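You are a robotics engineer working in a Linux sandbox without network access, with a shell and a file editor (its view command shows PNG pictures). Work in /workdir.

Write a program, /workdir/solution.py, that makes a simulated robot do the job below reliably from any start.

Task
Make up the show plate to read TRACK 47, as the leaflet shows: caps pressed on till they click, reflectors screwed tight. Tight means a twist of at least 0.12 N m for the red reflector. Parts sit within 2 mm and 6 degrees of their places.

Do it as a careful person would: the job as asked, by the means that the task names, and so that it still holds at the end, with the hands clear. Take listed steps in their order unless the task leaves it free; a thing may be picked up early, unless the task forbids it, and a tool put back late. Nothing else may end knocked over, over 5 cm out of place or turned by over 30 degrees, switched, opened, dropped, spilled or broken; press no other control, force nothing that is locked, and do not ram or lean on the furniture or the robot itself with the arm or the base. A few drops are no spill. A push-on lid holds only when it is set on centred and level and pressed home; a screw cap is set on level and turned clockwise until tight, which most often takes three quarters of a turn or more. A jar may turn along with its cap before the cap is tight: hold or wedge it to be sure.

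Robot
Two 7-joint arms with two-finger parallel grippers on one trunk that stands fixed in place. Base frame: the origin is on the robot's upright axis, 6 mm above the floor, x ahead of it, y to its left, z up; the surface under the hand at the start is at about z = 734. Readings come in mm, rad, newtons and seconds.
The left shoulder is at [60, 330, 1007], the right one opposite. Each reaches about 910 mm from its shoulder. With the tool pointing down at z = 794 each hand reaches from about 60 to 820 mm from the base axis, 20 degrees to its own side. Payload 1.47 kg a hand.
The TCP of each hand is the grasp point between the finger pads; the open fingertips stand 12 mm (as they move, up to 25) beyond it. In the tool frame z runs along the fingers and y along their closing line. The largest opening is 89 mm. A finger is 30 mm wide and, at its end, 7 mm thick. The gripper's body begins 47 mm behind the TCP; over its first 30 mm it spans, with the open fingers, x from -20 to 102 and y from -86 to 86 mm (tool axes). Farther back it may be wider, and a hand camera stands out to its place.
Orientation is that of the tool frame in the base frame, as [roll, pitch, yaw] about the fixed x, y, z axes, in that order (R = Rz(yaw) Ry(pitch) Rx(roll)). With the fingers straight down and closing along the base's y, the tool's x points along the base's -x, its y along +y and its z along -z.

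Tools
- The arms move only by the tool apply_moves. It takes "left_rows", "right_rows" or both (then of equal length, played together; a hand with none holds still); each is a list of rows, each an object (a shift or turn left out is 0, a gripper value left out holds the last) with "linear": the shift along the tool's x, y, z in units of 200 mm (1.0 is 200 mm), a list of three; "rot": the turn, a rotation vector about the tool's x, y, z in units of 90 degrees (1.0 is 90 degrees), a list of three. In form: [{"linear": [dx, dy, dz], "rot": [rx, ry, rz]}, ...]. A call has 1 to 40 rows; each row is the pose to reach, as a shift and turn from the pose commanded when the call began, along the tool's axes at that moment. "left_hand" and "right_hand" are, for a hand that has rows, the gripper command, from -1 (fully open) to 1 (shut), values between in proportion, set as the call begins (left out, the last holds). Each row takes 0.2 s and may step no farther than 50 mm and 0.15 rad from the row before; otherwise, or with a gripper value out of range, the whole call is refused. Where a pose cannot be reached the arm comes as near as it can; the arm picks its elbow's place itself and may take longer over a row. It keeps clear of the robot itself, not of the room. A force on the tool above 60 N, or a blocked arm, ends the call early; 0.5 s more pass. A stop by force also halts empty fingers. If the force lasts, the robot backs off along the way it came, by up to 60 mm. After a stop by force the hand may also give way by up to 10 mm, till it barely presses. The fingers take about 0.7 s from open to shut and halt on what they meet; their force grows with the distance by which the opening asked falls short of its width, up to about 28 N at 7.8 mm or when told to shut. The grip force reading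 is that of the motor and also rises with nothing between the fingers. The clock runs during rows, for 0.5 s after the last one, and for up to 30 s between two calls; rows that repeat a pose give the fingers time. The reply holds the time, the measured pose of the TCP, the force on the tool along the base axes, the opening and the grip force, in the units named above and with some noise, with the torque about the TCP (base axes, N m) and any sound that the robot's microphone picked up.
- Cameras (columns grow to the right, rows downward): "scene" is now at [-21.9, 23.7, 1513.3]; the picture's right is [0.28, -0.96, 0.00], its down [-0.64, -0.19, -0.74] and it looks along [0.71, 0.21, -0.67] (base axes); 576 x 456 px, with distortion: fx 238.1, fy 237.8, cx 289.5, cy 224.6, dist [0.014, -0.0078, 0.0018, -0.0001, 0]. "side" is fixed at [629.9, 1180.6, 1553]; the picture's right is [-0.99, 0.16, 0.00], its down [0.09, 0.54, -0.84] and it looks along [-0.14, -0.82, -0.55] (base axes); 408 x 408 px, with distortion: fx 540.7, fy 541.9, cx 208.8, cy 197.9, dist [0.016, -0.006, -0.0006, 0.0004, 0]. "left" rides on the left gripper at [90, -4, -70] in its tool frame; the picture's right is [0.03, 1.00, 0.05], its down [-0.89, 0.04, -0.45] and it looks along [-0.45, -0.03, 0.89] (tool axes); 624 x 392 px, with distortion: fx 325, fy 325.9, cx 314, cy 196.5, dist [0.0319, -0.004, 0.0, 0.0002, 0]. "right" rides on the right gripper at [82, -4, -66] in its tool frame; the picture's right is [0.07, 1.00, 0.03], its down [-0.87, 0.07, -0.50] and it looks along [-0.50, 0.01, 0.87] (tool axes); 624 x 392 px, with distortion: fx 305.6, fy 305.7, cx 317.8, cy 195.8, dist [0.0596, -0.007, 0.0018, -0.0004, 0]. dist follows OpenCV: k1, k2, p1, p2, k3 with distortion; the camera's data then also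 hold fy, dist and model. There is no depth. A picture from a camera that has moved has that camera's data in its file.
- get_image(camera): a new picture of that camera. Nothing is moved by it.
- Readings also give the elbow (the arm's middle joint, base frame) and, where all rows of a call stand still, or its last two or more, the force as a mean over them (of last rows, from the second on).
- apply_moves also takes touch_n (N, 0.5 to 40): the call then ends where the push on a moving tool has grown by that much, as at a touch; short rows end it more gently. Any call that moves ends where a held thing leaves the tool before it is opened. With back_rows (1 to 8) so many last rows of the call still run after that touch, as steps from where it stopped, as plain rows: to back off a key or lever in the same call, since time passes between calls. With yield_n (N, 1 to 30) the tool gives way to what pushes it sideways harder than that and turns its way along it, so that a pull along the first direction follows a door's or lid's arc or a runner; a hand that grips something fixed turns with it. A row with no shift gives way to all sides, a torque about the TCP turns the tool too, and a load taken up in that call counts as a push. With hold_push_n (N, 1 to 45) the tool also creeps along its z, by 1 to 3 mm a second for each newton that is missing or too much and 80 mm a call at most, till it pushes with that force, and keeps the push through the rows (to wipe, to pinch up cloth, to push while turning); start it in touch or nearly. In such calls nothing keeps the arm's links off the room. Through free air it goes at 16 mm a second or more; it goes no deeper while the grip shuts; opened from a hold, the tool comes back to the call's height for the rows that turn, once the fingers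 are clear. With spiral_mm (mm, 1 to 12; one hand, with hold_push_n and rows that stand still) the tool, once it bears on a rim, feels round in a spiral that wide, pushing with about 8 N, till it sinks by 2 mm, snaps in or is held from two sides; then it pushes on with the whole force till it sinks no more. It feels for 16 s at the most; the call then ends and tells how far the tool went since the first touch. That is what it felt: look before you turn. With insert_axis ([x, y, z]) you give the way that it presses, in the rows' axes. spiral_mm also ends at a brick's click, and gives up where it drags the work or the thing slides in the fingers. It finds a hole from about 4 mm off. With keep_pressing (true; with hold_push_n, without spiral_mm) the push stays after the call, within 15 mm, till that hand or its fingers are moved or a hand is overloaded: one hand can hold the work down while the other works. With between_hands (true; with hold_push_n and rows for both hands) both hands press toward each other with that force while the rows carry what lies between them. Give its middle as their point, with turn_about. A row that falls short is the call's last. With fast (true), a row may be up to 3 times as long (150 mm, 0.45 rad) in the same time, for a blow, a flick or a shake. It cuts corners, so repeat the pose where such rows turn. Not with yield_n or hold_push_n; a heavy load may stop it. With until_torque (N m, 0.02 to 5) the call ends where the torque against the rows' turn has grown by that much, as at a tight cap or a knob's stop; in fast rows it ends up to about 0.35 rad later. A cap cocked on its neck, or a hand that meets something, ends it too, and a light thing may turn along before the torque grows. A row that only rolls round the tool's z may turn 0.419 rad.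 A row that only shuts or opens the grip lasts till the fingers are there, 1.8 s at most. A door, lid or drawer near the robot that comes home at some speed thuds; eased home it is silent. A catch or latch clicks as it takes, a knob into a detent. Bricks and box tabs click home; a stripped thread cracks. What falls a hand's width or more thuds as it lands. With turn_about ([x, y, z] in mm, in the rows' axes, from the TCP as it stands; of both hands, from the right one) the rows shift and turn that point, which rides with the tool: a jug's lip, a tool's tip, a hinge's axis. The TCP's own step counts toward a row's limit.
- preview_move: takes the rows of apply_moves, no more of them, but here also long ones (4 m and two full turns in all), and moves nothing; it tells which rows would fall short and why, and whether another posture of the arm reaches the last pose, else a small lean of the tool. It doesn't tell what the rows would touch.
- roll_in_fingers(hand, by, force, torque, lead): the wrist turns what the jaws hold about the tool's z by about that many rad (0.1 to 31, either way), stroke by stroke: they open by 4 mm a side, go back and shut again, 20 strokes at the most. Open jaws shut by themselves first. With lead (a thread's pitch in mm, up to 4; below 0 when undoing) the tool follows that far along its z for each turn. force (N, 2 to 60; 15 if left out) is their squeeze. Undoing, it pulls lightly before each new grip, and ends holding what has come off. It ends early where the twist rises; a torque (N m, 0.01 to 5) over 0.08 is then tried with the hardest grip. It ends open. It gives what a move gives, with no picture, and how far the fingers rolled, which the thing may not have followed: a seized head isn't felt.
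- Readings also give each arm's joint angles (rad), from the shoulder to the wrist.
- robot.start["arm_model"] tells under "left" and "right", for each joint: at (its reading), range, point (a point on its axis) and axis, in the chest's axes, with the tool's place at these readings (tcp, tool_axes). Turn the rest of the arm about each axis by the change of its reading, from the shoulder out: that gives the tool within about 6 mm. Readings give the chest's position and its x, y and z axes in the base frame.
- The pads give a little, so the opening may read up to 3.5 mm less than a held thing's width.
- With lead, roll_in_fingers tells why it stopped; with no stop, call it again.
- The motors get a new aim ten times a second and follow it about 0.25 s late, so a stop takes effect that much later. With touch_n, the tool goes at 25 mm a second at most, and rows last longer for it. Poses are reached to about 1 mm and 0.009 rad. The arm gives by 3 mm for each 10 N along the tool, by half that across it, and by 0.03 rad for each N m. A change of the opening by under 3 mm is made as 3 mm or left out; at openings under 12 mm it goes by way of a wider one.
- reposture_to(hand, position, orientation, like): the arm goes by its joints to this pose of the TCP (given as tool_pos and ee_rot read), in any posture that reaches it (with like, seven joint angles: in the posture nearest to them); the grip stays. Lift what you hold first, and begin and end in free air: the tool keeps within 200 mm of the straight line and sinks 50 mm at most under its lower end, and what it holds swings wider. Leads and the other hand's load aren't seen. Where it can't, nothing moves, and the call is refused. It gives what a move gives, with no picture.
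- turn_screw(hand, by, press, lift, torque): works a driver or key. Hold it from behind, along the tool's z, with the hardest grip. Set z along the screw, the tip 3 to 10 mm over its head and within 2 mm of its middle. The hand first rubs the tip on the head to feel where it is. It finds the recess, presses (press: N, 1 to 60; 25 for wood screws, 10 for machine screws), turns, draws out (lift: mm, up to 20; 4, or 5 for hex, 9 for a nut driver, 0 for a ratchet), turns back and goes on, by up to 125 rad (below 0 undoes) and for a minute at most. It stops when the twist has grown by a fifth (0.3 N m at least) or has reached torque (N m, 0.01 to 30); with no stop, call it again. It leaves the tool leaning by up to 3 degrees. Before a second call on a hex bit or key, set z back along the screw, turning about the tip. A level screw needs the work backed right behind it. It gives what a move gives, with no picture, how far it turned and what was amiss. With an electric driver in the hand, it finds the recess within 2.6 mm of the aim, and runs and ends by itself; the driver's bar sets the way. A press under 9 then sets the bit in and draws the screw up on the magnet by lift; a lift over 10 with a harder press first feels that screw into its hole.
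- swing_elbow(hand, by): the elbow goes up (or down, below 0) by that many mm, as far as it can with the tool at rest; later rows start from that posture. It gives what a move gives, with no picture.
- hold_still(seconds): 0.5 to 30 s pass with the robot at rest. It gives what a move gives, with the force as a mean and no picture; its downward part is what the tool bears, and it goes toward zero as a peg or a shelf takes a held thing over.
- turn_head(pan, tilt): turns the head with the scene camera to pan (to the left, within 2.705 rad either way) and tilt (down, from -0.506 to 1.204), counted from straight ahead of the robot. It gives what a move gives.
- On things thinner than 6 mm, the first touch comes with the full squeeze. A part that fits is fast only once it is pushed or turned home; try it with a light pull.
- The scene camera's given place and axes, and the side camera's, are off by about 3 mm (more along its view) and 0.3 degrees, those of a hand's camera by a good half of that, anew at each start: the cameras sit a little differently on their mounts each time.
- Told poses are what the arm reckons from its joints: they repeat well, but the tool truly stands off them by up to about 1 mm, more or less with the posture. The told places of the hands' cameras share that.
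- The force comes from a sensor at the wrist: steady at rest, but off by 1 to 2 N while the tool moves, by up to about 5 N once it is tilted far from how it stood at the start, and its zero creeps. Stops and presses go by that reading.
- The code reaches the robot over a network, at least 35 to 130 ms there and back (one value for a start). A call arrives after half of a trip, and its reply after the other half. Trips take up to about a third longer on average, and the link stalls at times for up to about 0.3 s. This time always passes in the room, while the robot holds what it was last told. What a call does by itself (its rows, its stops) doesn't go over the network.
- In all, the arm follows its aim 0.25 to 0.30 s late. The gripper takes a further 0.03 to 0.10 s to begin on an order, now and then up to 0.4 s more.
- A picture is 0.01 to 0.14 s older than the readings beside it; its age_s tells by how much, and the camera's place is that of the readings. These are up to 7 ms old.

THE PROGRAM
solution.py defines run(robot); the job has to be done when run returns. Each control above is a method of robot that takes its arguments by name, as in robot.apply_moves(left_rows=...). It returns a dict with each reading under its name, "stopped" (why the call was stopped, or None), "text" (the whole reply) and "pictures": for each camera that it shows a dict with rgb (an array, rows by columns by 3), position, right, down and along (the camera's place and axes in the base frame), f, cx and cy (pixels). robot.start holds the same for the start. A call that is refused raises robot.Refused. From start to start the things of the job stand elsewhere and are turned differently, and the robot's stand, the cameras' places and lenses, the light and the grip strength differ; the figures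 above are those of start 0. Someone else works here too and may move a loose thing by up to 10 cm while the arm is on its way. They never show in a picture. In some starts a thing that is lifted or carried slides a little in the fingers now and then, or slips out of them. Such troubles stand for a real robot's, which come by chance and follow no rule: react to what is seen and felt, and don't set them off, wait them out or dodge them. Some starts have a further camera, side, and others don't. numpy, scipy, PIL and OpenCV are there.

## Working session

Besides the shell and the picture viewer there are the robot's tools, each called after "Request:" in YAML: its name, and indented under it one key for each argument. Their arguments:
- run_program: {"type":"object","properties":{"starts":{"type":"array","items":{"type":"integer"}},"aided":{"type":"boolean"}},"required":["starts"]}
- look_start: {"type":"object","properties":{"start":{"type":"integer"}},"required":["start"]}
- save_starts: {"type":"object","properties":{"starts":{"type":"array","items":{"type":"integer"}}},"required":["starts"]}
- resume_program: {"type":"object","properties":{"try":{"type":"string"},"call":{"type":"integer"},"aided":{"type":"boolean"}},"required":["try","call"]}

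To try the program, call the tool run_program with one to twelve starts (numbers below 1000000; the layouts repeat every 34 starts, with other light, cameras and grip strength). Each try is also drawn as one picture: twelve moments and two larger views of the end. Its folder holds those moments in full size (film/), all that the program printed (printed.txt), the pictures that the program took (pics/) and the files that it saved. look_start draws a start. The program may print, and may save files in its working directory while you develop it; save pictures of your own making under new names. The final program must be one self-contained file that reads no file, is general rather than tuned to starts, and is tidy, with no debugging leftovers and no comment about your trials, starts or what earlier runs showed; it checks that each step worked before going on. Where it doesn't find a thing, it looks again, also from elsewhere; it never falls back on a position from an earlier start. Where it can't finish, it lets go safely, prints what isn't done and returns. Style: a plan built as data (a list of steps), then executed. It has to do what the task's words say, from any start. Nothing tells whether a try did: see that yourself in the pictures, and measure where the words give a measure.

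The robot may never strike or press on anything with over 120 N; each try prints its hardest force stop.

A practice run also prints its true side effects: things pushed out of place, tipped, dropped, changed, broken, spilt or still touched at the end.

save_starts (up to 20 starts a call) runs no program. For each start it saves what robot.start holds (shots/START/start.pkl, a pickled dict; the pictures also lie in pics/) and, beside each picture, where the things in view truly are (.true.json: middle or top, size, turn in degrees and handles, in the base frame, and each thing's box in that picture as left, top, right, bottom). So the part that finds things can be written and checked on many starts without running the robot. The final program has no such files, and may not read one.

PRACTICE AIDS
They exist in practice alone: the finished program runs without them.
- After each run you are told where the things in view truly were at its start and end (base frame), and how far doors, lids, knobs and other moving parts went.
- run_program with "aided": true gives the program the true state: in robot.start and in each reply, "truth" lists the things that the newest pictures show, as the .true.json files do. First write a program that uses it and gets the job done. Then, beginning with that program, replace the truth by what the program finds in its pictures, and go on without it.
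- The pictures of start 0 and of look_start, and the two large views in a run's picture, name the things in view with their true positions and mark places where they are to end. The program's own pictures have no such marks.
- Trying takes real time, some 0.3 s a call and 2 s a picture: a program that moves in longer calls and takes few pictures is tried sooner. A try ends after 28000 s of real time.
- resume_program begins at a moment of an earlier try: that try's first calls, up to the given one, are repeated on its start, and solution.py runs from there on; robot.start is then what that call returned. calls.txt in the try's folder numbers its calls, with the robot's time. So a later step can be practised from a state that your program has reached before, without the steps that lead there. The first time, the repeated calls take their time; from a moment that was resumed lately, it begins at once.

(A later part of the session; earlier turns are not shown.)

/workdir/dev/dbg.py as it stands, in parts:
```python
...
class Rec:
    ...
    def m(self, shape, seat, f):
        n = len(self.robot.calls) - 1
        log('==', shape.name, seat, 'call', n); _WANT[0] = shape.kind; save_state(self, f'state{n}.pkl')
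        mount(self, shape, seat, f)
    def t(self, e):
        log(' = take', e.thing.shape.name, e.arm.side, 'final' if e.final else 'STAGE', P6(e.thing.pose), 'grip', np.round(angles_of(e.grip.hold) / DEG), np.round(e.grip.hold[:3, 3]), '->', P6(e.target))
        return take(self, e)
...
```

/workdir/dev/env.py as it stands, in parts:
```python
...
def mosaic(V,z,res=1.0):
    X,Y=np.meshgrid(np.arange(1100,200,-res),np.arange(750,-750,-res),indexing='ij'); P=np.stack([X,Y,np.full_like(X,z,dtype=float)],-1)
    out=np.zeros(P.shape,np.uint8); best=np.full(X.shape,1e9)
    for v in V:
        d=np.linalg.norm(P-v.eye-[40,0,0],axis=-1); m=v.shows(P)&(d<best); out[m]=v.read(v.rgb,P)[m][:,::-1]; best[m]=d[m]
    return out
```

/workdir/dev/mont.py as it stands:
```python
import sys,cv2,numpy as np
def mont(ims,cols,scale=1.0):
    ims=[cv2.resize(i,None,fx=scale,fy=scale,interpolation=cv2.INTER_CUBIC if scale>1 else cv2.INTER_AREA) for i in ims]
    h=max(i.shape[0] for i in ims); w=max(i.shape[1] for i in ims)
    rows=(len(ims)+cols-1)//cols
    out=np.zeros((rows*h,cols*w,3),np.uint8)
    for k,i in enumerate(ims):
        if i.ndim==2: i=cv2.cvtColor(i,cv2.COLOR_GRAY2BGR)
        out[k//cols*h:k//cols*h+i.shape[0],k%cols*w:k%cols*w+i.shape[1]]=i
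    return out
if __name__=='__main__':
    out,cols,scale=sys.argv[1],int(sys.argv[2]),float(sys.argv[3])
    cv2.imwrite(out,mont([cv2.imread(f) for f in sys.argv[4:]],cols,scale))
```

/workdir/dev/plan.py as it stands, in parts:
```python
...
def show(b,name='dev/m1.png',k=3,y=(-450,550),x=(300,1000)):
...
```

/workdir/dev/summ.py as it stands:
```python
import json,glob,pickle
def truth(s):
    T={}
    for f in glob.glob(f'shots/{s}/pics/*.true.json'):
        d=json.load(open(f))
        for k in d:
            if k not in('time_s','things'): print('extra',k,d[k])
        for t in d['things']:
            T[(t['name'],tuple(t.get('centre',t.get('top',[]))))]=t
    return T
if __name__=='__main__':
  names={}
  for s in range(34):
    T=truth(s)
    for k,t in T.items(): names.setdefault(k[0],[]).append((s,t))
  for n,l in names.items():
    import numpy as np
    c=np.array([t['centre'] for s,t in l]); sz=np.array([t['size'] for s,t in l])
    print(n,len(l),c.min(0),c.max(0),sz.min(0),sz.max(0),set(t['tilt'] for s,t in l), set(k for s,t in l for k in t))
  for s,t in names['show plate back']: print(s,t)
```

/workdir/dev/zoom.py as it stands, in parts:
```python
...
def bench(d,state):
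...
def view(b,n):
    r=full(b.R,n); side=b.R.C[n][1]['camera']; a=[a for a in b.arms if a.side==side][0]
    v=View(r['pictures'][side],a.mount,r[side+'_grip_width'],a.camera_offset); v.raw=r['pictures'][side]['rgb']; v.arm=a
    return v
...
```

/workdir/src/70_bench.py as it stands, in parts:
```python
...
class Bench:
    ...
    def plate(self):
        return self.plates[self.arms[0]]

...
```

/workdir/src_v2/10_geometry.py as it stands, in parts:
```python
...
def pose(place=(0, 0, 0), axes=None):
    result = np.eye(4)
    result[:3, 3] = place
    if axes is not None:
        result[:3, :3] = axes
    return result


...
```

```bash
cd /workdir && cat src/75_job* src/80_plan*; cat dev/st.py dev/dbg.py dev/state.py dev/build.sh
```

```text
# ---------------------------------------------------------------- handling the parts

# seat: the part's place in the plate's frame; target: where it is to go now; final: whether that
# is its seat or only a handier place.
Errand = namedtuple("Errand", "thing arm grip target seat final")

# The height over the table at which a part meets the plate, and how far above its seat it may
# come to rest before it is fastened.
FITS = {"tile": (FLOOR + 10.2, 3), "rail": (PIN_TOP, 5), "cap": (PIN_TOP, 5), "reflector": (STUD_TOP, 6)}


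class Job(Bench):
    """Fetches the parts and puts them on the plate."""

    def __init__(self, robot):
        super().__init__(robot)
        self.botched = []

    def seat_pose(self, arm, seat):
        return self.plates[arm] @ pose(np.multiply(seat, self.scale))

    def hover(self, frame, grip):
        """The tool pose from which a part at the frame is approached, and at which it is carried."""
        tool = frame @ grip.hold
        return backed(tool, max(15, self.terrain.table + CARRY_HEIGHT - frame[2, 3]) / -tool[2, 2])

    def room_for(self, arm, frame, grip):
        """The hand's clearance with a part at the frame; minus infinity if the arm can't get there."""
        tools = [frame @ grip.hold, self.hover(frame, grip)]
        if (tools[0][2, 2] > -0.3 or any(arm.joints_for(tool) is None for tool in tools)
                or any(apart(tools[0], other.home) < 220 for other in self.arms if other is not arm)):
            return -math.inf
        return min(self.terrain.clearance(tools, hand_outline(opening)) for opening in (grip.width, grip.gap))

    def botches(self, tool):
        """How often a grasp from about this tool pose has failed."""
        return sum(apart(tool, other) < 6 and norm((tool - other)[:3, :3]) < 0.4 for other in self.botched)

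    def direct_errands(self, thing, frame, seat, least_room=2):
        """The ways, each with its merit, to take a thing from the frame straight to the seat."""
        for arm, grip in itertools.product(self.arms, seating_grips(thing.shape, self.scale)):
            room = self.room_for(arm, frame, grip)
            if room > least_room and self.botches(frame @ grip.hold) < 2:
                first = arm.joints_for(frame @ grip.hold)
                for turn in np.arange(0, 6.2, thing.shape.period or 45 * DEG):
                    target = self.seat_pose(arm, seat) @ flat((0, 0, 0), turn)
                    if self.room_for(arm, target, grip) > -math.inf:
                        last = arm.joints_for(target @ grip.hold)
                        yield (min(room, 15) - abs(last[6] - first[6]) - abs(last[6]) + 3 * min(last[3], 1.4)
                               + 2 * (not arm.parked)), Errand(thing, arm, grip, target, seat, True)

    def staging_errand(self, thing, arm, grip, seat):
        """The way to move a thing with this grip to where it can be taken to the seat; else None."""
        outline, margin = outline_of(thing.shape, self.scale), 22 + 15 * min(1, tilt_of(grip.lie))
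        places = sorted(itertools.product(range(-240, 241, 30), range(-95, -280, -30)), key=norm)
        for place, turn in itertools.product(places, (0, 2, 1, 3)):
            frame = self.seat_pose(arm, (*place, 0)) @ flat((0, 0, 0), turn * 90 * DEG)
            if (self.terrain.well_inside(carry(frame, outline[:, :3]))
                    and self.terrain.clearance([frame], outline) > margin
                    and self.room_for(arm, frame @ grip.lie, grip) > 10
                    and all(any(self.direct_errands(thing, shifted(frame, (x, 0, 0)), seat)) for x in (0, 15))):
                return Errand(thing, arm, grip, frame @ grip.lie, seat, False)
        return None

    def fetching_errand(self, thing, seat, least_room):
        """The best way to move a thing to a handier place, or to set it upright; else None."""
        self.furnish(thing)
        shape, tilt, options = thing.shape, tilt_of(thing.pose), []
        grips = righting_grips(shape, self.scale, tilt) if tilt > TIPPED else fetching_grips(shape, self.scale)
        for arm, grip in itertools.product(self.arms, grips):
            room = self.room_for(arm, thing.pose, grip) - least_room
            if room > 0:
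                options.append((40 / (room + 2) + grip.cost + 5 * self.botches(thing.pose @ grip.hold), arm, grip))
        errands = (self.staging_errand(thing, arm, grip, seat)
                   for _, arm, grip in sorted(options, key=lambda option: option[0]))
        return next(filter(None, errands), None)

    def on_seat(self, thing, seat):
        """Whether a loose part already lies where it is to be fastened."""
        off = inverse(self.seat_pose(self.arms[0], seat)) @ thing.pose
        if thing.shape.period:
            return (norm(off[:2, 3]) < 2 and off[2, 3] < 1.2 and tilt_of(off) < 2 * DEG
                    and abs(wrap(yaw_of(off), thing.shape.period)) < 4 * DEG)
        return norm(off[:2, 3]) < 3 and off[2, 3] < FITS[thing.shape.kind][1] and tilt_of(off) < 15 * DEG

    def choose(self, shape, seat):
        """The next errand towards a part of the shape on the seat; parts on the plate come first."""
        things, options = self.seek(shape), []
        things = [thing for thing in things if covers_middle(PLATE, self.plate, thing.pose)] or things
        for thing in things:
            self.furnish(thing)
            if self.on_seat(thing, seat):
                options += self.direct_errands(thing, thing.pose, seat, -50)
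            elif tilt_of(thing.pose) < DEG:
                options += self.direct_errands(thing, thing.pose, seat)
        if options:
            return max(options, key=lambda option: option[0])[1]
        things.sort(key=lambda thing: apart(thing.pose, self.plate))
        for least_room, thing in itertools.product((0, -5, -15), things):
            errand = self.fetching_errand(thing, seat, least_room)
            if errand:
                return errand
        raise Trouble(f"neither hand can get at the {shape.name}")

    def sight(self, arm, thing, strays):
        """Looks at a thing from close by, and notes exactly where it lies."""
        view = arm.look()
        found = max((fit_level([view], thing.shape, shifted(thing.pose, (x, y, 0)), self.scale, 2, 0.15, 0.05,
                               (7, 5, 3, 2, 1.5), self.covers()) for x in strays for y in strays),
                    key=lambda result: result.share)
        if found.share < 0.3:
            raise Trouble(f"the {thing.shape.name} has moved")
        thing.pose = found.pose

    def approach(self, errand, frame):
        self.give_way_to(errand.arm)
        self.furnish(errand.thing)
        self.travel(errand.arm, self.hover(frame, errand.grip), errand.grip.gap)

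    def take(self, errand):
        """Picks the part up; tells the tool's pose in its frame."""
        def rest_at(height):
            thing.pose = shifted(thing.pose, UP * (height - lowest_of(thing.shape, thing.pose, self.scale)))

        thing, arm, grip = errand[:3]
        table = self.plates[arm][2, 3]
        on_table = abs(lowest_of(thing.shape, thing.pose, self.scale) - table) < 2.5
        if on_table:
            rest_at(table)
        self.botched.append(thing.pose @ grip.hold)
        self.approach(errand, thing.pose)
        self.sight(arm, thing, (0, -6, 6))
        arm.move(self.hover(thing.pose, grip))
        goal = thing.pose @ grip.hold
        if on_table and self.terrain.clearance([self.grounded(goal, grip.gap)], hand_outline(grip.gap)) > 2:
            above = self.touch_table(arm, goal) - table
            rest_at(table + above)
        else:
            above = arm.feel(goal, 8, 0)
        if above > 3:
            raise Trouble("something is in the fingers' way")
        self.sight(arm, thing, (0,))
        arm.move(thing.pose @ grip.hold)
        arm.grasp(grip.width)
        self.botched.pop()
        miss = (inverse(arm.aim) @ arm.tool)[:3, 3]
        arm.move(self.hover(thing.pose, grip), 10)
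        return grip.hold @ pose(miss * (1, 0, 1))

    def held_pose(self, view, shape, hold):
        """The tool's pose in the frame of the part that it holds, as the view shows it."""
        guess = view.tool @ inverse(hold)
        found = fit_level([view], shape, guess, self.scale, 1.5, 0.5, 0.005, (7, 5, 3, 2, 1.5))
        if found.share < 0.22 or apart(found.pose, guess) > 1.8:
            raise Trouble(f"the {shape.name} has slid in the fingers")
        return inverse(found.pose) @ view.tool

    def carry_to(self, errand):
        thing, arm, grip, target = errand[:4]
        self.furnish(thing)
        self.travel(arm, self.hover(target, grip), load=outline_of(thing.shape, self.scale, inverse(grip.hold)))

    def withdraw(self, errand):
        errand.arm.move(self.hover(errand.target, errand.grip), 10)

    def let_go(self, errand, opening):
        errand.arm.ease()
        errand.arm.set_fingers(opening)
        self.withdraw(errand)
        errand.thing.pose = errand.target

    def set_down(self, errand):
        thing, arm, grip, target = errand[:4]
        self.carry_to(errand)
        above = arm.feel(target @ grip.hold, 6, 4)
        if above > 6.5:
            self.terrain.level(box_of(thing.shape, target, self.scale), above)
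            raise Trouble(f"something lies under the {thing.shape.name}")
        self.let_go(errand, grip.gap)
        if tilt_of(grip.lie) > DEG or grip.lie[2, 3] > 1:
            self.forget(thing)

    def insert(self, arm, shape, target, hold):
        """Lowers a held part onto its seat, feeling about if it catches."""
        goal, nudge = target @ hold, np.zeros(3)
        for attempt in range(8):
            if arm.feel(shifted(goal, nudge), 30, 3) < FITS[shape.kind][1]:
                return
            miss = (arm.tool - goal)[:3, 3] * (1, 1, 0)
            nudge = spin(UP * 2.4 * attempt) @ (0.6 * math.sqrt(attempt), 0, 0) - 0.5 * (miss - nudge)
            arm.move(shifted(arm.aim, UP * 4))
            self.held_pose(arm.look(), shape, hold)
            arm.move(shifted(goal, nudge + UP * (arm.aim - goal)[2, 3]), rest=0)
        raise Trouble(f"the {shape.name} doesn't go into its seat")

    def put(self, errand, hold):
        """Brings the held part over its seat by sight and lowers it by feel."""
        thing, arm, grip, target = errand[:4]
        on_plate = inverse(self.plates[arm]) @ target
        entry = FITS[thing.shape.kind][0] * self.scale - on_plate[2, 3]
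        self.carry_to(errand)
        for rise in (7, 1.5):
            view = arm.look()
            hold = self.held_pose(view, thing.shape, hold)
            load = box_of(thing.shape, view.tool @ inverse(hold), self.scale, 1)
            target = self.plate_in([view], arm, [load]) @ on_plate
            arm.move(shifted(target @ hold, UP * (entry + rise)), 5, touch_n=3)
        self.insert(arm, thing.shape, target, hold)
        return errand._replace(target=target, grip=grip._replace(hold=hold))

    def touch_top(self, errand):
        """Sets the shut fingers on the part; tells how far that stands above its seat."""
        thing, arm, _, target = errand[:4]
        arm.set_fingers(0)
        top = target[:3, 3] + UP * (thing.shape.height * self.scale + fingertip(0))
        goal = pose(top, tool_axes(angles_of(arm.aim)[0]))
        arm.move(shifted(goal, UP * 12), 10)
        return arm.feel(goal, 7, 3)

    def lies_right(self, views, arm, thing, distance, angle):
        """Whether the views show a part within a distance and an angle of where it was put."""
        place = self.plate_in(views, arm) @ inverse(self.plates[arm]) @ thing.pose
        found = fit(views, thing.shape, place, self.scale, 1, 0.03, (5, 3, 2, 1.5), self.covers(thing))
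        off = inverse(place) @ found.pose
        return found.share > 0.25 and norm(off[:3, 3] * (1, 1, 0.7)) < distance and norm(spin_of(off[:3, :3])) < angle

    def lay(self, errand):
        self.let_go(errand, errand.grip.width + 5)
        if not self.lies_right([errand.arm.look()], errand.arm, errand.thing, 3, 6 * DEG):
            raise Trouble(f"the {errand.thing.shape.name} doesn't lie in its place")

    def press_on(self, errand):
        self.let_go(errand, errand.grip.gap)
        clicked = abs(self.touch_top(errand)) < 4 and errand.arm.press_till_click(48)
        self.withdraw(errand)
        if not clicked:
            raise Trouble("the cap didn't click")

    def screw_on(self, errand):
        arm, twist = errand.arm, 0.0
        for _ in range(4):
            above = arm.tool[2, 3] - (errand.target @ errand.grip.hold)[2, 3]
            if arm.screw(15, 1.5 * TIGHT, THREAD_PITCH if above > 0.5 else 0.1):
                arm.set_fingers(0)
                twist = arm.twist(2.5 * TIGHT)
                if twist > 1.25 * TIGHT:
                    break
        arm.set_fingers(errand.grip.gap)
        self.withdraw(errand)
        above = self.touch_top(errand)
        self.withdraw(errand)
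        if twist < TIGHT or abs(above) > 2:
            raise Trouble("the reflector didn't screw down tight")

    def lift_clear(self, arm, grip):
        arm.move(self.hover(arm.aim @ inverse(grip.hold), grip), 10)

    def recover(self, errand):
        """Empties the hand gently and lifts it clear."""
        thing, arm, grip = errand[:3]
        thing.seat = None
        for _ in range(3):
            with contextlib.suppress(Trouble):
                if arm.held:
                    self.lift_clear(arm, grip)
                    self.furnish(thing)
                    self.set_down(self.staging_errand(thing, arm, grip, errand.seat)
                                  or errand._replace(target=thing.pose))
                    return
        with contextlib.suppress(Trouble):
            if arm.held:
                self.touch_table(arm, arm.aim)
                arm.ease()
        arm.set_fingers(grip.gap)
        self.forget(thing, arm.aim @ inverse(grip.hold))
        self.lift_clear(arm, grip)

    def mount(self, shape, seat, fasten):
        """Puts a part of the shape on its seat and fastens it."""
        self.botched.clear()
        for arm in self.arms:
            arm.sounds = ""
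        for _ in range(16):
            errand = self.choose(shape, seat)
            try:
                if not errand.final:
                    self.take(errand)
                    self.set_down(errand)
                    continue
                if self.on_seat(errand.thing, seat):
                    self.approach(errand, errand.target)
                    errand.arm.feel(errand.target @ errand.grip.hold, 15, 0)
                else:
                    errand = self.put(errand, self.take(errand))
                errand.thing.pose, errand.thing.seat = errand.target, seat
                return fasten(self, errand)
            except (Trouble, self.robot.Refused) as trouble:
                print(f"Once more, since {trouble}.")
                self.recover(errand)
        raise Trouble(f"the {shape.name} won't go on")

    def inspect(self, kind):
        """Looks at the laid parts of a kind from three sides, and lays anew any that is off."""
        arm, views = self.views_of(self.plate[:3, 3], 110)
        for thing in [thing for thing in self.things if thing.seat and thing.shape.kind == kind
                      and not self.lies_right(views, arm, thing, 2, 3.5 * DEG)]:
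            print(f"The {thing.shape.name} needs a closer look.")
            self.forget(thing)
            self.mount(thing.shape, thing.seat, Job.lay)
# ---------------------------------------------------------------- the plan

Step = namedtuple("Step", "title action details")

SIDES, ROWS = {"left": -1, "right": 1}, {"top": 1, "bottom": -1}
PLAN = [
    Step("find the plate and the parts", Job.survey, ()),
    *(Step(f"lay tile {sign} in its pocket", Job.mount, (TILES[sign], (x, 0, FLOOR), Job.lay))
      for sign, x in POCKETS.items()),
    Step("check the tiles", Job.inspect, ("tile",)),
    *(Step(f"lay the {row} clamp rail over its pins", Job.mount, (RAIL, (0, y * PIN_Y, LEDGE), Job.lay))
      for row, y in ROWS.items()),
    Step("check the rails", Job.inspect, ("rail",)),
    *(Step(f"press the {row} {side} cap on", Job.mount, (CAP, (x * PIN_X, y * PIN_Y, CAP_SEAT), Job.press_on))
      for side, x in SIDES.items() for row, y in ROWS.items()),
    *(Step(f"screw the {side} reflector tight", Job.mount, (REFLECTOR, (x * STUD_X, 0, BOSS), Job.screw_on))
      for side, x in SIDES.items()),
]


def run(robot):
    job, steps = Job(robot), list(PLAN)
    try:
        while steps:
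            steps[0].action(job, *steps[0].details)
            del steps[0]
        print("Done: the plate reads TRACK 47.")
    except (Trouble, robot.Refused) as trouble:
        print(f"Stopped, since {trouble}. Not done: {'; '.join(step.title for step in steps)}.")
    for arm in job.arms:
        with contextlib.suppress(Trouble, robot.Refused):
            job.park(arm)
from held import *
def test(d,st,ns,sh,near=None,verbose=False):
    b=bench(d,st or last_state(d)); V=[view(b,n) for n in ns]; table=b.plates[V[0].arm][2,3]
    for v,n in zip(V,ns):
        for h in hints(v,table,b.scale):
            if h.shape is sh:
                t=time.time(); f=settle(V,h,table,b.scale,()); m=middle_of(sh,f.pose,b.scale)
                print('  ',n,sh.name,m.round(1),'tilt',round(tilt_of(f.pose)/DEG),'z',f.pose[:3,2].round(2),'low',round(lowest_of(sh,f.pose,b.scale)-table,1),round(f.share,2),f.count,round(time.time()-t,1))
    return b,V
if __name__=='__main__':
    st='runs/027_start8/state76.pkl'
    test('runs/028_start8',st,(38,40,44),CAP); test('runs/028_start8',st,(88,90,92),REFLECTOR)
import pickle as _pk, traceback as _tb
np.set_printoptions(precision=2, suppress=True, linewidth=200)
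_LOG = open('log.txt', 'w')
def log(*a):
    print(*a, file=_LOG, flush=True)
def P6(T):
    return f"{np.round(T[:3,3],2)} {np.round(Rotation.from_matrix(T[:3,:3]).as_euler('xyz')/DEG,1)}"
class Rec:
    def __init__(self, robot):
        self.r = robot; self.Refused = robot.Refused; self.start = robot.start
        self.calls = [('start', {}, self.strip(robot.start))]
    def strip(self, rep):
        rep = dict(rep); rep['pictures'] = {c: {k: v for k, v in p.items() if k != 'rgb'} for c, p in rep.get('pictures', {}).items()}
        return rep
    def near(self, rep, side):
        r = [c[2] for c in self.calls if not isinstance(c[2], str) and side + '_tool_pos' in c[2]][-1]
        T = pose(r[side + '_tool_pos'], Rotation.from_euler('xyz', r[side + '_ee_rot']).as_matrix())
        for t in rep.get('truth') or []:
            if _WANT[0] in t['name'] and 'centre' in t:
                p = carry(inverse(T), t['centre'])
                if norm(p[:2]) < (100 if 'rail' in t['name'] else 20): log('     true', t['name'], t['centre'], 'yaw', t['yaw'], 'tilt', t['tilt'], 'in tool', np.round(p, 1))
    def __getattr__(self, name):
        def call(**k):
            try:
                rep = getattr(self.r, name)(**k)
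            except self.Refused as e:
                self.calls.append((name, k, str(e))); log('  REFUSED', name, e); raise
            self.calls.append((name, k, self.strip(rep)))
            n = len(self.calls) - 1
            if name == 'get_image':
                log(f'   #{n} pic')
                self.near(rep, k['camera'])
            else:
                s = k.get('hand') or ('left' if 'left_rows' in k else 'right')
                odd = [l for l in rep['text'].split('\n') if not l.startswith(('time_s', 'left_', 'right_', 'chest', 'head', 'left joints allow', 'right joints allow'))]
                o = {a: (round(b, 2) if isinstance(b, float) else b) for a, b in k.items() if 'rows' not in a and a not in ('position', 'orientation', 'like', 'hand')}
                if s + '_tool_pos' in rep:
                    log(f"   #{n} {rep['time_s']} {name[:5]} {s[0]} {len(k.get(s+'_rows',[]))} {o or ''} {rep[s+'_tool_pos']} F{rep[s+'_force']} Tz{rep[s+'_ft_torque'][2]} w{rep[s+'_grip_width']} q3={rep[s+'_elbow'][1]}", ' | '.join(odd).replace('the force on the tool changed by as much as was asked','touch').replace("; the commanded pose now lies on the row's line, as far along as the tool got",'').replace('stopped in row','row').replace(' (left hand)','').replace(' (right hand)',''))
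            return rep
        return call
_fit = fit; _SH = []
def fit(views, shape, guess, *a, **k):
    r = _fit(views, shape, guess, *a, **k)
    import sys; fr = sys._getframe(1); who = fr.f_code.co_name
    if who == 'fit_level': who = fr.f_back.f_code.co_name
    _SH.append(r.share)
    if who in ('held_pose', 'plate_in', 'lies_right') or k.get('calibrate'):
        log(f"  fit[{who}] {shape.name} share {r.share:.2f}/{r.count} d {P6(inverse(guess) @ r.pose)} at {np.round(r.pose[:3,3],1)} s{r.scale:.4f}", np.round(r.offset*[1,1,1,1e3,1e3,1e3],1) if k.get('calibrate') else '')
    return r
_settle = settle
def settle(views, hint, table, scale, covers):
    f = _settle(views, hint, table, scale, covers)
    log(f"  settle {hint.shape.name} {P6(f.pose)} low {lowest_of(hint.shape, f.pose, scale) - table:.1f} share {f.share:.2f}/{f.count}"); return f
_WANT = ['?']
def _wrap():
    mount, take, recover, feel = Job.mount, Job.take, Job.recover, Arm.feel
    def m(self, shape, seat, f):
        n = len(self.robot.calls) - 1
        log('==', shape.name, seat, 'call', n); _WANT[0] = shape.kind; save_state(self, f'state{n}.pkl')
        mount(self, shape, seat, f)
    def t(self, e):
        log(' = take', e.thing.shape.name, e.arm.side, 'final' if e.final else 'STAGE', P6(e.thing.pose), 'grip', np.round(angles_of(e.grip.hold) / DEG), np.round(e.grip.hold[:3, 3]), '->', P6(e.target))
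        return take(self, e)
    def r(self, e):
        import sys; log('!! TROUBLE', sys.exc_info()[1]); recover(self, e); save_state(self, f'state{len(self.robot.calls) - 1}.pkl')
    def f(self, *a):
        g = feel(self, *a); log(f'  gap[{_tb.extract_stack(limit=2)[0].name}] {_WANT[0]} {g:.2f}'); return g
    sight = Job.sight
    def si(self, arm, thing, *a):
        old = thing.pose.copy(); _SH.clear()
        try: return sight(self, arm, thing, *a)
        finally: log(f'  sight{len(_SH)} {thing.shape.kind} {max(_SH):.2f}', P6(inverse(old) @ thing.pose), 'at', np.round(thing.pose[:3, 3], 1))
    Job.sight = si
    la = Bench.look_about
    def lo(self, place, shape):
        old = list(self.things); log('  >look_about', np.round(place)); la(self, place, shape); log(' = found', [(t.shape.name, P6(t.pose)) for t in self.things if t not in old and all(apart(t.pose, o.pose) > 5 for o in old)])
    tt, tw = Job.touch_top, Arm.twist
    def tw2(self, e):
        r = tw(self, e); log('  REFL twist', round(r, 2)); return r
    Arm.twist = tw2
    ins = Job.inspect
    def i2(self, kind):
        n = len(self.robot.calls) - 1; log('== inspect', kind, 'call', n); save_state(self, f'state{n}.pkl'); ins(self, kind)
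    PLAN[:] = [s._replace(action=i2) if s.action is ins else s for s in PLAN]
    Bench.look_about = lo
    Job.mount, Job.take, Job.recover, Arm.feel = m, t, r, f
    PLAN[:] = [s._replace(action=m) if s.action is mount else s for s in PLAN]
_wrap()
_run = run
def run(robot):
    rec = Rec(robot)
    try:
        _run(rec)
    except Exception:
        log(_tb.format_exc()); raise
    finally:
        _pk.dump(rec.calls, open('calls.pkl', 'wb'))
import pickle
SH={s.name:s for s in [*TILES.values(),RAIL,CAP,REFLECTOR]}
def save_state(b,name='state.pkl'):
    pickle.dump(dict(plates=[b.plates[a] for a in b.arms],off=[a.camera_offset for a in b.arms],homes=[a.home for a in b.arms],scale=b.scale,hunches=b.hunches,things=[(t.shape.name,t.pose,t.seat) for t in b.things],h=b.terrain.heights.astype(np.float16),inland=np.uint8(b.terrain.inland.clip(0,255))),open(name,'wb'))
def load_state(b,name):
    d=pickle.load(open(name,'rb')); b.scale=d['scale']; b.hunches=d.get('hunches',[])
    for a,p,o,h in zip(b.arms,d['plates'],d['off'],d['homes']): b.plates[a]=p; a.camera_offset=o; a.home=h
    for n,p,*r in d['things']:
        b.things.append(Thing(SH[n],p)); b.things[-1].seat=(tuple((inverse(b.plate)@p)[:3,3]/b.scale) if r[0] is True else r[0] or None) if r else None
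    t=b.terrain=Terrain.__new__(Terrain); t.table=b.plate[2,3]; t.grid=level_grid(flat((560,0,t.table)),(540,810),CELL); t.heights=np.float32(d['h']); t.inland=d.get('inland',t.heights*0+999); b.furnish()
#!/bin/bash
# build.sh [main file]: solution.py from the sources, with another run() appended if given
cd /workdir
python3 - "$@" <<'P'
import glob,sys
open('solution.py','w').write('\n\n\n'.join(open(f).read().strip('\n') for f in sorted(glob.glob('src/*.py'))+sys.argv[1:])+'\n')
P
python3 -m py_compile solution.py && wc -l solution.py
```

```bash
cd /workdir && cat dev/fp.py dev/held.py dev/plan.py dev/replay.py; ls runs/033_start27 | head -30; cat dev/S dev/E
```

```text
from held import *
for s in sys.argv[1:]:
    d=f'runs/{s}'; b=bench(d,last_state(d)); n0=min(int(f.split('state')[1][:-4]) for f in glob.glob(d+'/state*.pkl'))
    V=[view(b,n) for n in b.R.files if n<n0]; t=time.time()
    P=find_parts(V,b.plate[2,3],b.scale); print(s,round(time.time()-t,1),sorted(p[0].name[-3:] for p in P))
from plan import *
import re
def last_state(d): return sorted(glob.glob(f'{d}/state*.pkl'),key=lambda f:int(f.split('state')[1][:-4] or 0))[-1]
def held_cases(d):
    b=bench(d,last_state(d)); L=open(d+'/log.txt').read().split('\n'); n=None; first=True
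    for i,l in enumerate(L):
        if l.startswith(' = take'): first=True; yaw=float(re.search(r'grip \[\s*([-\d.]+)',l).group(1))
        m=re.match(r'   #(\d+) pic',l)
        if m: n=int(m.group(1))
        m=re.match(r'  fit\[held_pose\] (.*) share',l)
        if m and first:
            first=False; sh=SH[m.group(1)]; v=view(b,n)
            g=min(seating_grips(sh,b.scale),key=lambda g:abs(wrap(angles_of(g.hold)[0]-yaw*DEG)))
            tr=[carry(inverse(v.tool),t['centre']) for t in b.R.C[n][2]['truth'] if sh.kind in t['name'] and 'centre' in t]
            yield b,n,v,sh,g,(min(tr,key=norm) if tr else None)
if __name__=='__main__':
  for s in (0,4,9,28):
    for b,n,v,sh,g,tr in held_cases(f'runs/026_start{s}'):
        G=v.tool@inverse(g.hold); out=[]
        for z in (0.5,3):
            f=fit([v],sh,G,b.scale,(3,1.5,z),0.005*bool(sh.period),(7,5,3,2,1.5)); out+=[carry(inverse(v.tool)@f.pose,(0,0,sh.height/2)).round(1),round(f.share,2)]
        print(s,n,v.arm.side[0],sh.name.ljust(9),*out,'true',None if tr is None else tr.round(1))
from zoom import *
class Fake:
    class Refused(Exception): pass
    def __init__(s,start): s.start=pickle.load(open(f'/workdir/shots/{start}/start.pkl','rb'))
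def job(start,state):
    b=Job(Fake(start)); load_state(b,state)
    for a in b.arms: a.aim=a.home
    return b
def show(b,name='dev/m1.png',k=3,y=(-450,550),x=(300,1000)):
    h=b.terrain.heights.copy()
    for t in b.things:
        m,top=b.terrain.footprint(box_of(t.shape,t.pose,b.scale)); h[m]=top+60
    m,_=b.terrain.footprint(box_of(PLATE,b.plate,b.scale)); h[m&(h==0)]=5
    im=np.ascontiguousarray(hmap(h)); g=np.rot90(b.terrain.grid)
    r=(g[:,0,0]>x[0])&(g[:,0,0]<x[1]); c=(g[0,:,1]>y[0])&(g[0,:,1]<y[1])
    im=cv2.resize(im[r][:,c],None,fx=k,fy=k,interpolation=cv2.INTER_NEAREST)
    if name: cv2.imwrite(name,im)
    return im
from env import *
class End(BaseException): pass
class Replay:
    class Refused(Exception): pass
    def __init__(self,d,first=0):
        self.d=d; self.C=pickle.load(open(d+'/calls.pkl','rb')); self.n=0
        key=lambda p:(tuple(np.round(p['position'],1)),tuple(np.round(p['right'],4)),round(p.get('age_s',0),3))
        self.by={key(json.load(open(f[:-4]+'.json'))):f for f in glob.glob(d+'/pics/*.png') if os.path.exists(f[:-4]+'.json')}; self.key=key
        self.files={i:self.by.get(key(list(c[2]['pictures'].values())[0])) for i,c in enumerate(self.C) if c[0]=='get_image'}
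        self.start=self.full(0)
    def full(self,n):
        r=self.C[n][2]
        if isinstance(r,str): raise self.Refused(r)
        r=dict(r); r['pictures']={c:dict(p) for c,p in r['pictures'].items()}
        for c,p in r['pictures'].items():
            im=cv2.imread(self.by.get(self.key(p),'')); p['rgb']=None if im is None else im[...,::-1]
        return r
    def __getattr__(self,name):
        def call(**k):
            self.n+=1
            if self.n>=len(self.C) or self.C[self.n][0]!=name: raise End(f'{self.n} {name}')
            return self.full(self.n)
        return call
exec(open('dev/state.py').read())
def hmap(h):
    im=cv2.applyColorMap(np.uint8(np.clip(h,0,255)),cv2.COLORMAP_JET); im[h==0]=0; return np.rot90(im)
calls.pkl
calls.txt
film
film.png
log.txt
pics
printed.txt
solution.py
state101.pkl
state130.pkl
state172.pkl
state76.pkl
state81.pkl
#!/bin/bash
# S run: one line per event
grep -h '^==\|^ = \|^!!\|REFL\|heard\|leant\|REFUSED\|Error' /workdir/runs/$1/log.txt | sed 's/^ *#\([0-9]*\) .*\] F/#\1 F/; s/q3=[-0-9.]*//' | cut -c1-${W:-150}
#!/bin/bash
# E run: events with sights and gaps
grep -v '^   #\|true\|plate_in\|held_pose' /workdir/runs/$1/log.txt | sed 's/  */ /g; s/\[ /[/g; s/ \]/]/g' | cut -c1-${W:-150} | awk '/^ settle/{s=$0;next}{if(s)print s;s="";print}'
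```

```bash
cd /workdir && cat dev/zoom.py dev/env.py; dev/E 033_start27 | tail -50; cat runs/033_start27/printed.txt
```

```text
from replay import *
def full(R,n):
    r=R.full(n); m=n
    while isinstance(R.C[m][2],str) or 'left_tool_pos' not in R.C[m][2]: m=m-1 if m else len(R.C)-1
    return {**R.C[m][2],**r}
def bench(d,state):
    R=Replay(d); b=Job.__new__(Job); b.robot=R; b.plates={}; b.things=[]; b.scale=1
    b.arms=[]
    for side in ('left','right'):
        a=Arm.__new__(Arm); a.side=side; a.sign=1 if side=='right' else -1; a.camera_offset=np.zeros(6)
        for n,c in enumerate(R.C):
            if not isinstance(c[2],str) and side in c[2]['pictures']:
                r=full(R,n)
                if r['pictures'][side]['rgb'] is None: continue
                a.reply=r; a.mount=inverse(a.tool)@View(r['pictures'][side],np.eye(4),WIDEST,np.zeros(6)).told; break
        b.arms.append(a)
    load_state(b,state); b.R=R
    return b
def view(b,n):
    r=full(b.R,n); side=b.R.C[n][1]['camera']; a=[a for a in b.arms if a.side==side][0]
    v=View(r['pictures'][side],a.mount,r[side+'_grip_width'],a.camera_offset); v.raw=r['pictures'][side]['rgb']; v.arm=a
    return v
def zoom(v,shape,frame,scale,half=40,k=5,gamma=0.6,draw=True,edges=None):
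    c=np.round(v.project(carry(frame,[(0,0,shape.height/2)]))[0]).astype(int)
    im=cv2.copyMakeBorder(np.ascontiguousarray(v.raw[...,::-1]),200,200,200,200,0)[200+c[1]-half:200+c[1]+half,200+c[0]-half:200+c[0]+half]
    im=cv2.resize(np.uint8(255*(im/255.)**gamma),None,fx=k,fy=k,interpolation=cv2.INTER_CUBIC)
    if draw:
        pts,_,con=edges_in_view(v,shape.edges if edges is None else edges,frame,scale,())
        for p,s in zip(v.project(carry(frame,pts*scale)),con):
            q=((p-c+half+0.5)*k-0.5); cv2.circle(im,(int(round(q[0])),int(round(q[1]))),1,(0,255,0) if s>0 else (0,255,255),-1)
    return np.ascontiguousarray(im[::-1,::-1])
import glob,pickle,sys,time,os,json
sys.path.insert(0,'/workdir/dev'); os.chdir('/workdir')
for f in sorted(glob.glob('/workdir/src/*.py')): exec(compile(open(f).read(),f,'exec'))
from mont import mont
from summ import truth
np.set_printoptions(precision=2,suppress=True,linewidth=170)
def table_of(s): return np.mean([t['foot_top_z'][0] for k,t in truth(s).items() if 'plate' not in k[0]])
def mosaic(V,z,res=1.0):
    X,Y=np.meshgrid(np.arange(1100,200,-res),np.arange(750,-750,-res),indexing='ij'); P=np.stack([X,Y,np.full_like(X,z,dtype=float)],-1)
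    out=np.zeros(P.shape,np.uint8); best=np.full(X.shape,1e9)
    for v in V:
        d=np.linalg.norm(P-v.eye-[40,0,0],axis=-1); m=v.shows(P)&(d<best); out[m]=v.read(v.rgb,P)[m][:,::-1]; best[m]=d[m]
    return out
 = take tile R left final [470.8 -83.55 747.93] [-0. -0.1 -94.9] grip [180. -0. 0.] [3. 0. 28.] -> [600.81 -32.82 753.86] [-0. -0.1 -94.9]
 sight9 tile 0.97 [0.44 -0.31 -0.02] [0. 0. 0.1] at [470.5 -84. 747.8]
 gap[touch_table] tile -0.19
 sight1 tile 0.75 [0.3 0.3 0.] [0. 0. 0.1] at [470.7 -84.3 747.8]
 gap[insert] tile 1.41
 fit[lies_right] tile R share 0.95/233 d [-0.21 -0.28 0.54] [-0.1 0.6 0.] at [600.5 -32.1 754.4] s1.0016 
== tile A (-33.25, 0, 6.1) call 172
 >look_about [596. -94. 748.]
 = found []
 >look_about [602. -15. 748.]
 = found []
 >look_about [589. -174. 748.]
 = found []
 >look_about [752. -27. 748.]
 = found []
 >look_about [738. -187. 748.]
 = found []
 >look_about [419. -159. 748.]
 = found []
 >look_about [433. -0. 748.]
 = found []
 >look_about [575. -333. 748.]
 = found []
 >look_about [616. 145. 748.]
 settle tile A [669.57 299.72 747.09] [0. 0. 160.] low -0.6 share 0.96/129
 = found []
 >look_about [766. 132. 747.]
 settle tile A [669.49 298.45 747.63] [0. 0. 160.2] low -0.1 share 1.00/193
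 = found []
 >look_about [724. -346. 748.]
 = found []
 >look_about [406. -319. 748.]
 = found []
 >look_about [447. 159. 748.]
 = found []
 >look_about [630. 304. 747.]
 settle tile A [670.09 300.36 747.37] [0. 0. 160.] low -0.5 share 0.90/480
 = found []
 >look_about [561. -493. 748.]
 = found []
 >look_about [779. 291. 747.]
 settle tile A [669.98 300.26 747.68] [0. 0. 160.1] low -0.2 share 0.97/480
 = found []
 >look_about [711. -506. 748.]
 = found []
 >look_about [460. 319. 747.]
 settle tile A [669.77 300.44 747.59] [0. 0. 159.9] low -0.2 share 1.00/179
 = found []
 >look_about [392. -478. 749.]
 = found []
Once more, since the tile T has moved.
Once more, since the part slipped from the left hand.
Stopped, since no tile A is to be seen. Not done: lay tile A in its pocket; lay tile C in its pocket; lay tile K in its pocket; lay tile 4 in its pocket; lay tile 7 in its pocket; check the tiles; lay the top clamp rail over its pins; lay the bottom clamp rail over its pins; check the rails; press the top left cap on; press the bottom left cap on; press the top right cap on; press the bottom right cap on; screw the left reflector tight; screw the right reflector tight.
```

```bash
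cd /workdir && cat > dev/t10.py <<'E'
from st import *
d='runs/033_start27'; b=bench(d,d+'/state76.pkl')
print([(t.shape.name,t.pose[:2,3].round()) for t in b.things])
V=[view(b,n) for n in b.R.files if n<76]
im=show(b,None,k=3,y=(-450,700)); m=mosaic(V,b.plate[2,3]+5)[100:800,50:1200]
cv2.imwrite('dev/m1.png',np.vstack([cv2.resize(im,(m.shape[1],m.shape[0])),m]))
E
python3 dev/t10.py; dev/E 033_start27 | head -20
```

```text
[('rail', array([686., -84.])), ('cap', array([ 696., -259.])), ('tile T', array([425.,   4.])), ('rail', array([ 731., -122.])), ('cap', array([ 608., -321.])), ('cap', array([ 498., -318.])), ('cap', array([711.,  46.])), ('tile C', array([759.,  42.])), ('reflector', array([ 370., -272.])), ('tile 1', array([607., 147.])), ('tile R', array([569., 277.])), ('reflector', array([ 447., -407.])), ('tile A', array([670., 300.])), ('tile 7', array([465., 218.])), ('tile P', array([624., 220.])), ('tile 4', array([797., 179.])), ('tile K', array([754., 134.]))]
 gap[touch_table] ? -2.08
 fit[<genexpr>] plate share 0.74/4466 d [-1. 3.19 0.] [-0. -0. -0.3] at [595.1 -94.1 747.7] s1.0026 [0.7 2. 3.2 1.6 4.2 5.1]
 fit[<genexpr>] plate share 0.63/4488 d [1.02 -3.19 0.] [0. 0. -0.3] at [595.1 -94.1 747.7] s1.0027 [0.7 2. 3.2 1.7 4.2 5.2]
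 gap[touch_table] ? -1.87
 fit[<genexpr>] plate share 0.72/2751 d [-0.86 3.64 0.] [-0. -0.1 -0.3] at [595.5 -94.2 747.8] s1.0006 [1.4 2.5 4.6 -3.5 2. 2.6]
 fit[<genexpr>] plate share 0.63/2762 d [0.9 -3.65 0.] [0. 0.1 -0.3] at [595.5 -94.2 747.8] s1.0004 [1.3 2.3 4.6 -4.1 2.3 2.8]
== tile T (-89.85, 0, 6.1) call 76
 = take tile T left final [425.01 3.96 747.84] [0. 0. 6.6] grip [180. -0. 0.] [-8. 0. 28.] -> [603.24 -4.58 753.82] [-0. -0.1 -94.9]
 sight9 tile 0.00 [0. 0. 0.] [0. 0. 0.] at [425. 4. 747.8]
!! TROUBLE the tile T has moved
 >look_about [425. 4. 748.]
 settle tile T [364.64 11.55 747.8] [0. 0. 2.] low -0.0 share 0.96/442
 = found [('tile T', '[364.64 11.55 747.8] [0. 0. 2.]')]
 = take tile T left final [364.64 11.55 747.8] [0. 0. 2.] grip [180. -0. 0.] [-8. 0. 28.] -> [603.24 -4.58 753.82] [-0. -0.1 -94.9]
 sight9 tile 0.99 [-0.02 -0.02 -0.] [0. 0. -0.] at [364.6 11.5 747.8]
 gap[touch_table] tile -0.16
 sight1 tile 0.73 [0.48 -0.07 -0.03] [0. 0. 0.2] at [365.1 11.5 747.7]
!! TROUBLE the part slipped from the left hand
 >look_about [365. 11. 748.]
 settle tile T [383.22 10.52 747.13] [0. 0. 3.6] low -0.7 share 0.95/501
```

View /workdir/dev/m1.png

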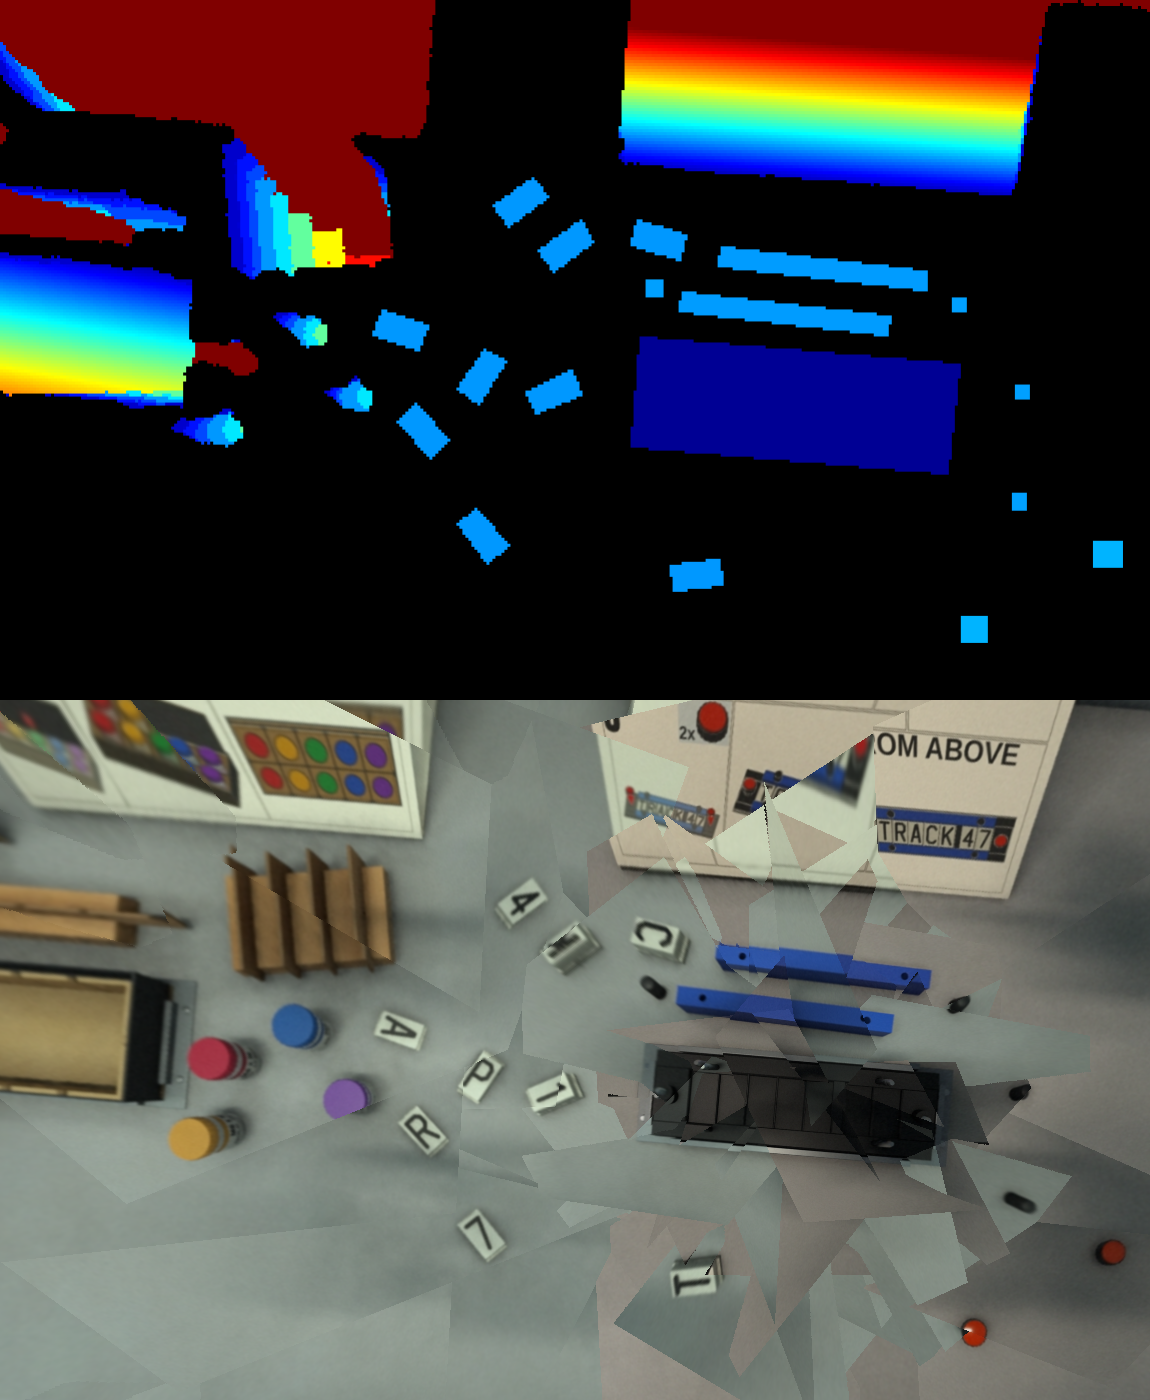

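```bash
cd /workdir && cat > dev/t10.py <<'E'
from st import *
d='runs/033_start27'
for n in (81,101,130,172):
    b=bench(d,d+f'/state{n}.pkl')
    print(n,[(t.shape.name[-1],*t.pose[:2,3].round().astype(int).tolist()) for t in b.things if t.shape.kind=='tile' or abs(t.pose[1,3]-300)<40])
E
python3 dev/t10.py; dev/E 033_start27 | sed -n 20,42p
```

```text
81 [('C', 759, 42), ('1', 607, 147), ('R', 569, 277), ('A', 670, 300), ('7', 465, 218), ('P', 624, 220), ('4', 797, 179), ('K', 754, 134)]
101 [('C', 759, 42), ('4', 797, 179), ('K', 754, 134), ('7', 465, 217), ('1', 606, 146), ('R', 568, 275), ('P', 623, 218), ('4', 669, 297)]
130 [('C', 759, 42), ('4', 797, 179), ('K', 754, 134), ('7', 465, 217), ('1', 606, 146), ('R', 567, 275), ('P', 622, 218), ('4', 668, 298), ('T', 603, -5)]
172 [('C', 759, 42), ('4', 797, 179), ('K', 754, 134), ('7', 465, 217), ('1', 606, 146), ('R', 601, -33), ('P', 622, 218), ('4', 668, 298), ('T', 603, -5)]
 settle tile T [383.22 10.52 747.13] [0. 0. 3.6] low -0.7 share 0.95/501
 = found [('tile T', '[383.22 10.52 747.13] [0. 0. 3.6]')]
 = take tile T left final [383.22 10.52 747.13] [0. 0. 3.6] grip [180. -0. 0.] [-8. 0. 28.] -> [603.24 -4.58 753.82] [-0. -0.1 -94.9]
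 sight9 tile 0.99 [0.2 -0.09 0.02] [0. 0. -0.1] at [383.4 10.4 747.9]
 gap[touch_table] tile -0.25
 sight1 tile 0.70 [0.38 0.15 0.02] [0. 0. 0.1] at [383.8 10.6 747.7]
 gap[insert] tile 1.05
 fit[lies_right] tile T share 0.98/167 d [0.18 -0.05 0.71] [0.1 0.3 0.3] at [603.2 -4.6 754.8] s1.0016 
== tile R (-61.55, 0, 6.1) call 130
 = take tile R left STAGE [567.49 275.18 747.83] [0. 0. -46.8] grip [90. -0. 0.] [0. 0. 26.] -> [470.8 -83.55 747.93] [-0. -0.1 -94.9]
 sight9 tile 1.00 [-0.75 2.37 -0.03] [0. 0. -0.5] at [568.7 277.3 747.8]
 gap[touch_table] tile 0.01
 sight1 tile 0.82 [0.16 0.06 -0.01] [0. 0. -0.1] at [568.9 277.3 747.8]
 gap[set_down] tile -0.27
 = take tile R left final [470.8 -83.55 747.93] [-0. -0.1 -94.9] grip [180. -0. 0.] [3. 0. 28.] -> [600.81 -32.82 753.86] [-0. -0.1 -94.9]
 sight9 tile 0.97 [0.44 -0.31 -0.02] [0. 0. 0.1] at [470.5 -84. 747.8]
 gap[touch_table] tile -0.19
 sight1 tile 0.75 [0.3 0.3 0.] [0. 0. 0.1] at [470.7 -84.3 747.8]
 gap[insert] tile 1.41
 fit[lies_right] tile R share 0.95/233 d [-0.21 -0.28 0.54] [-0.1 0.6 0.] at [600.5 -32.1 754.4] s1.0016 
== tile A (-33.25, 0, 6.1) call 172
 >look_about [596. -94. 748.]
 = found []
```

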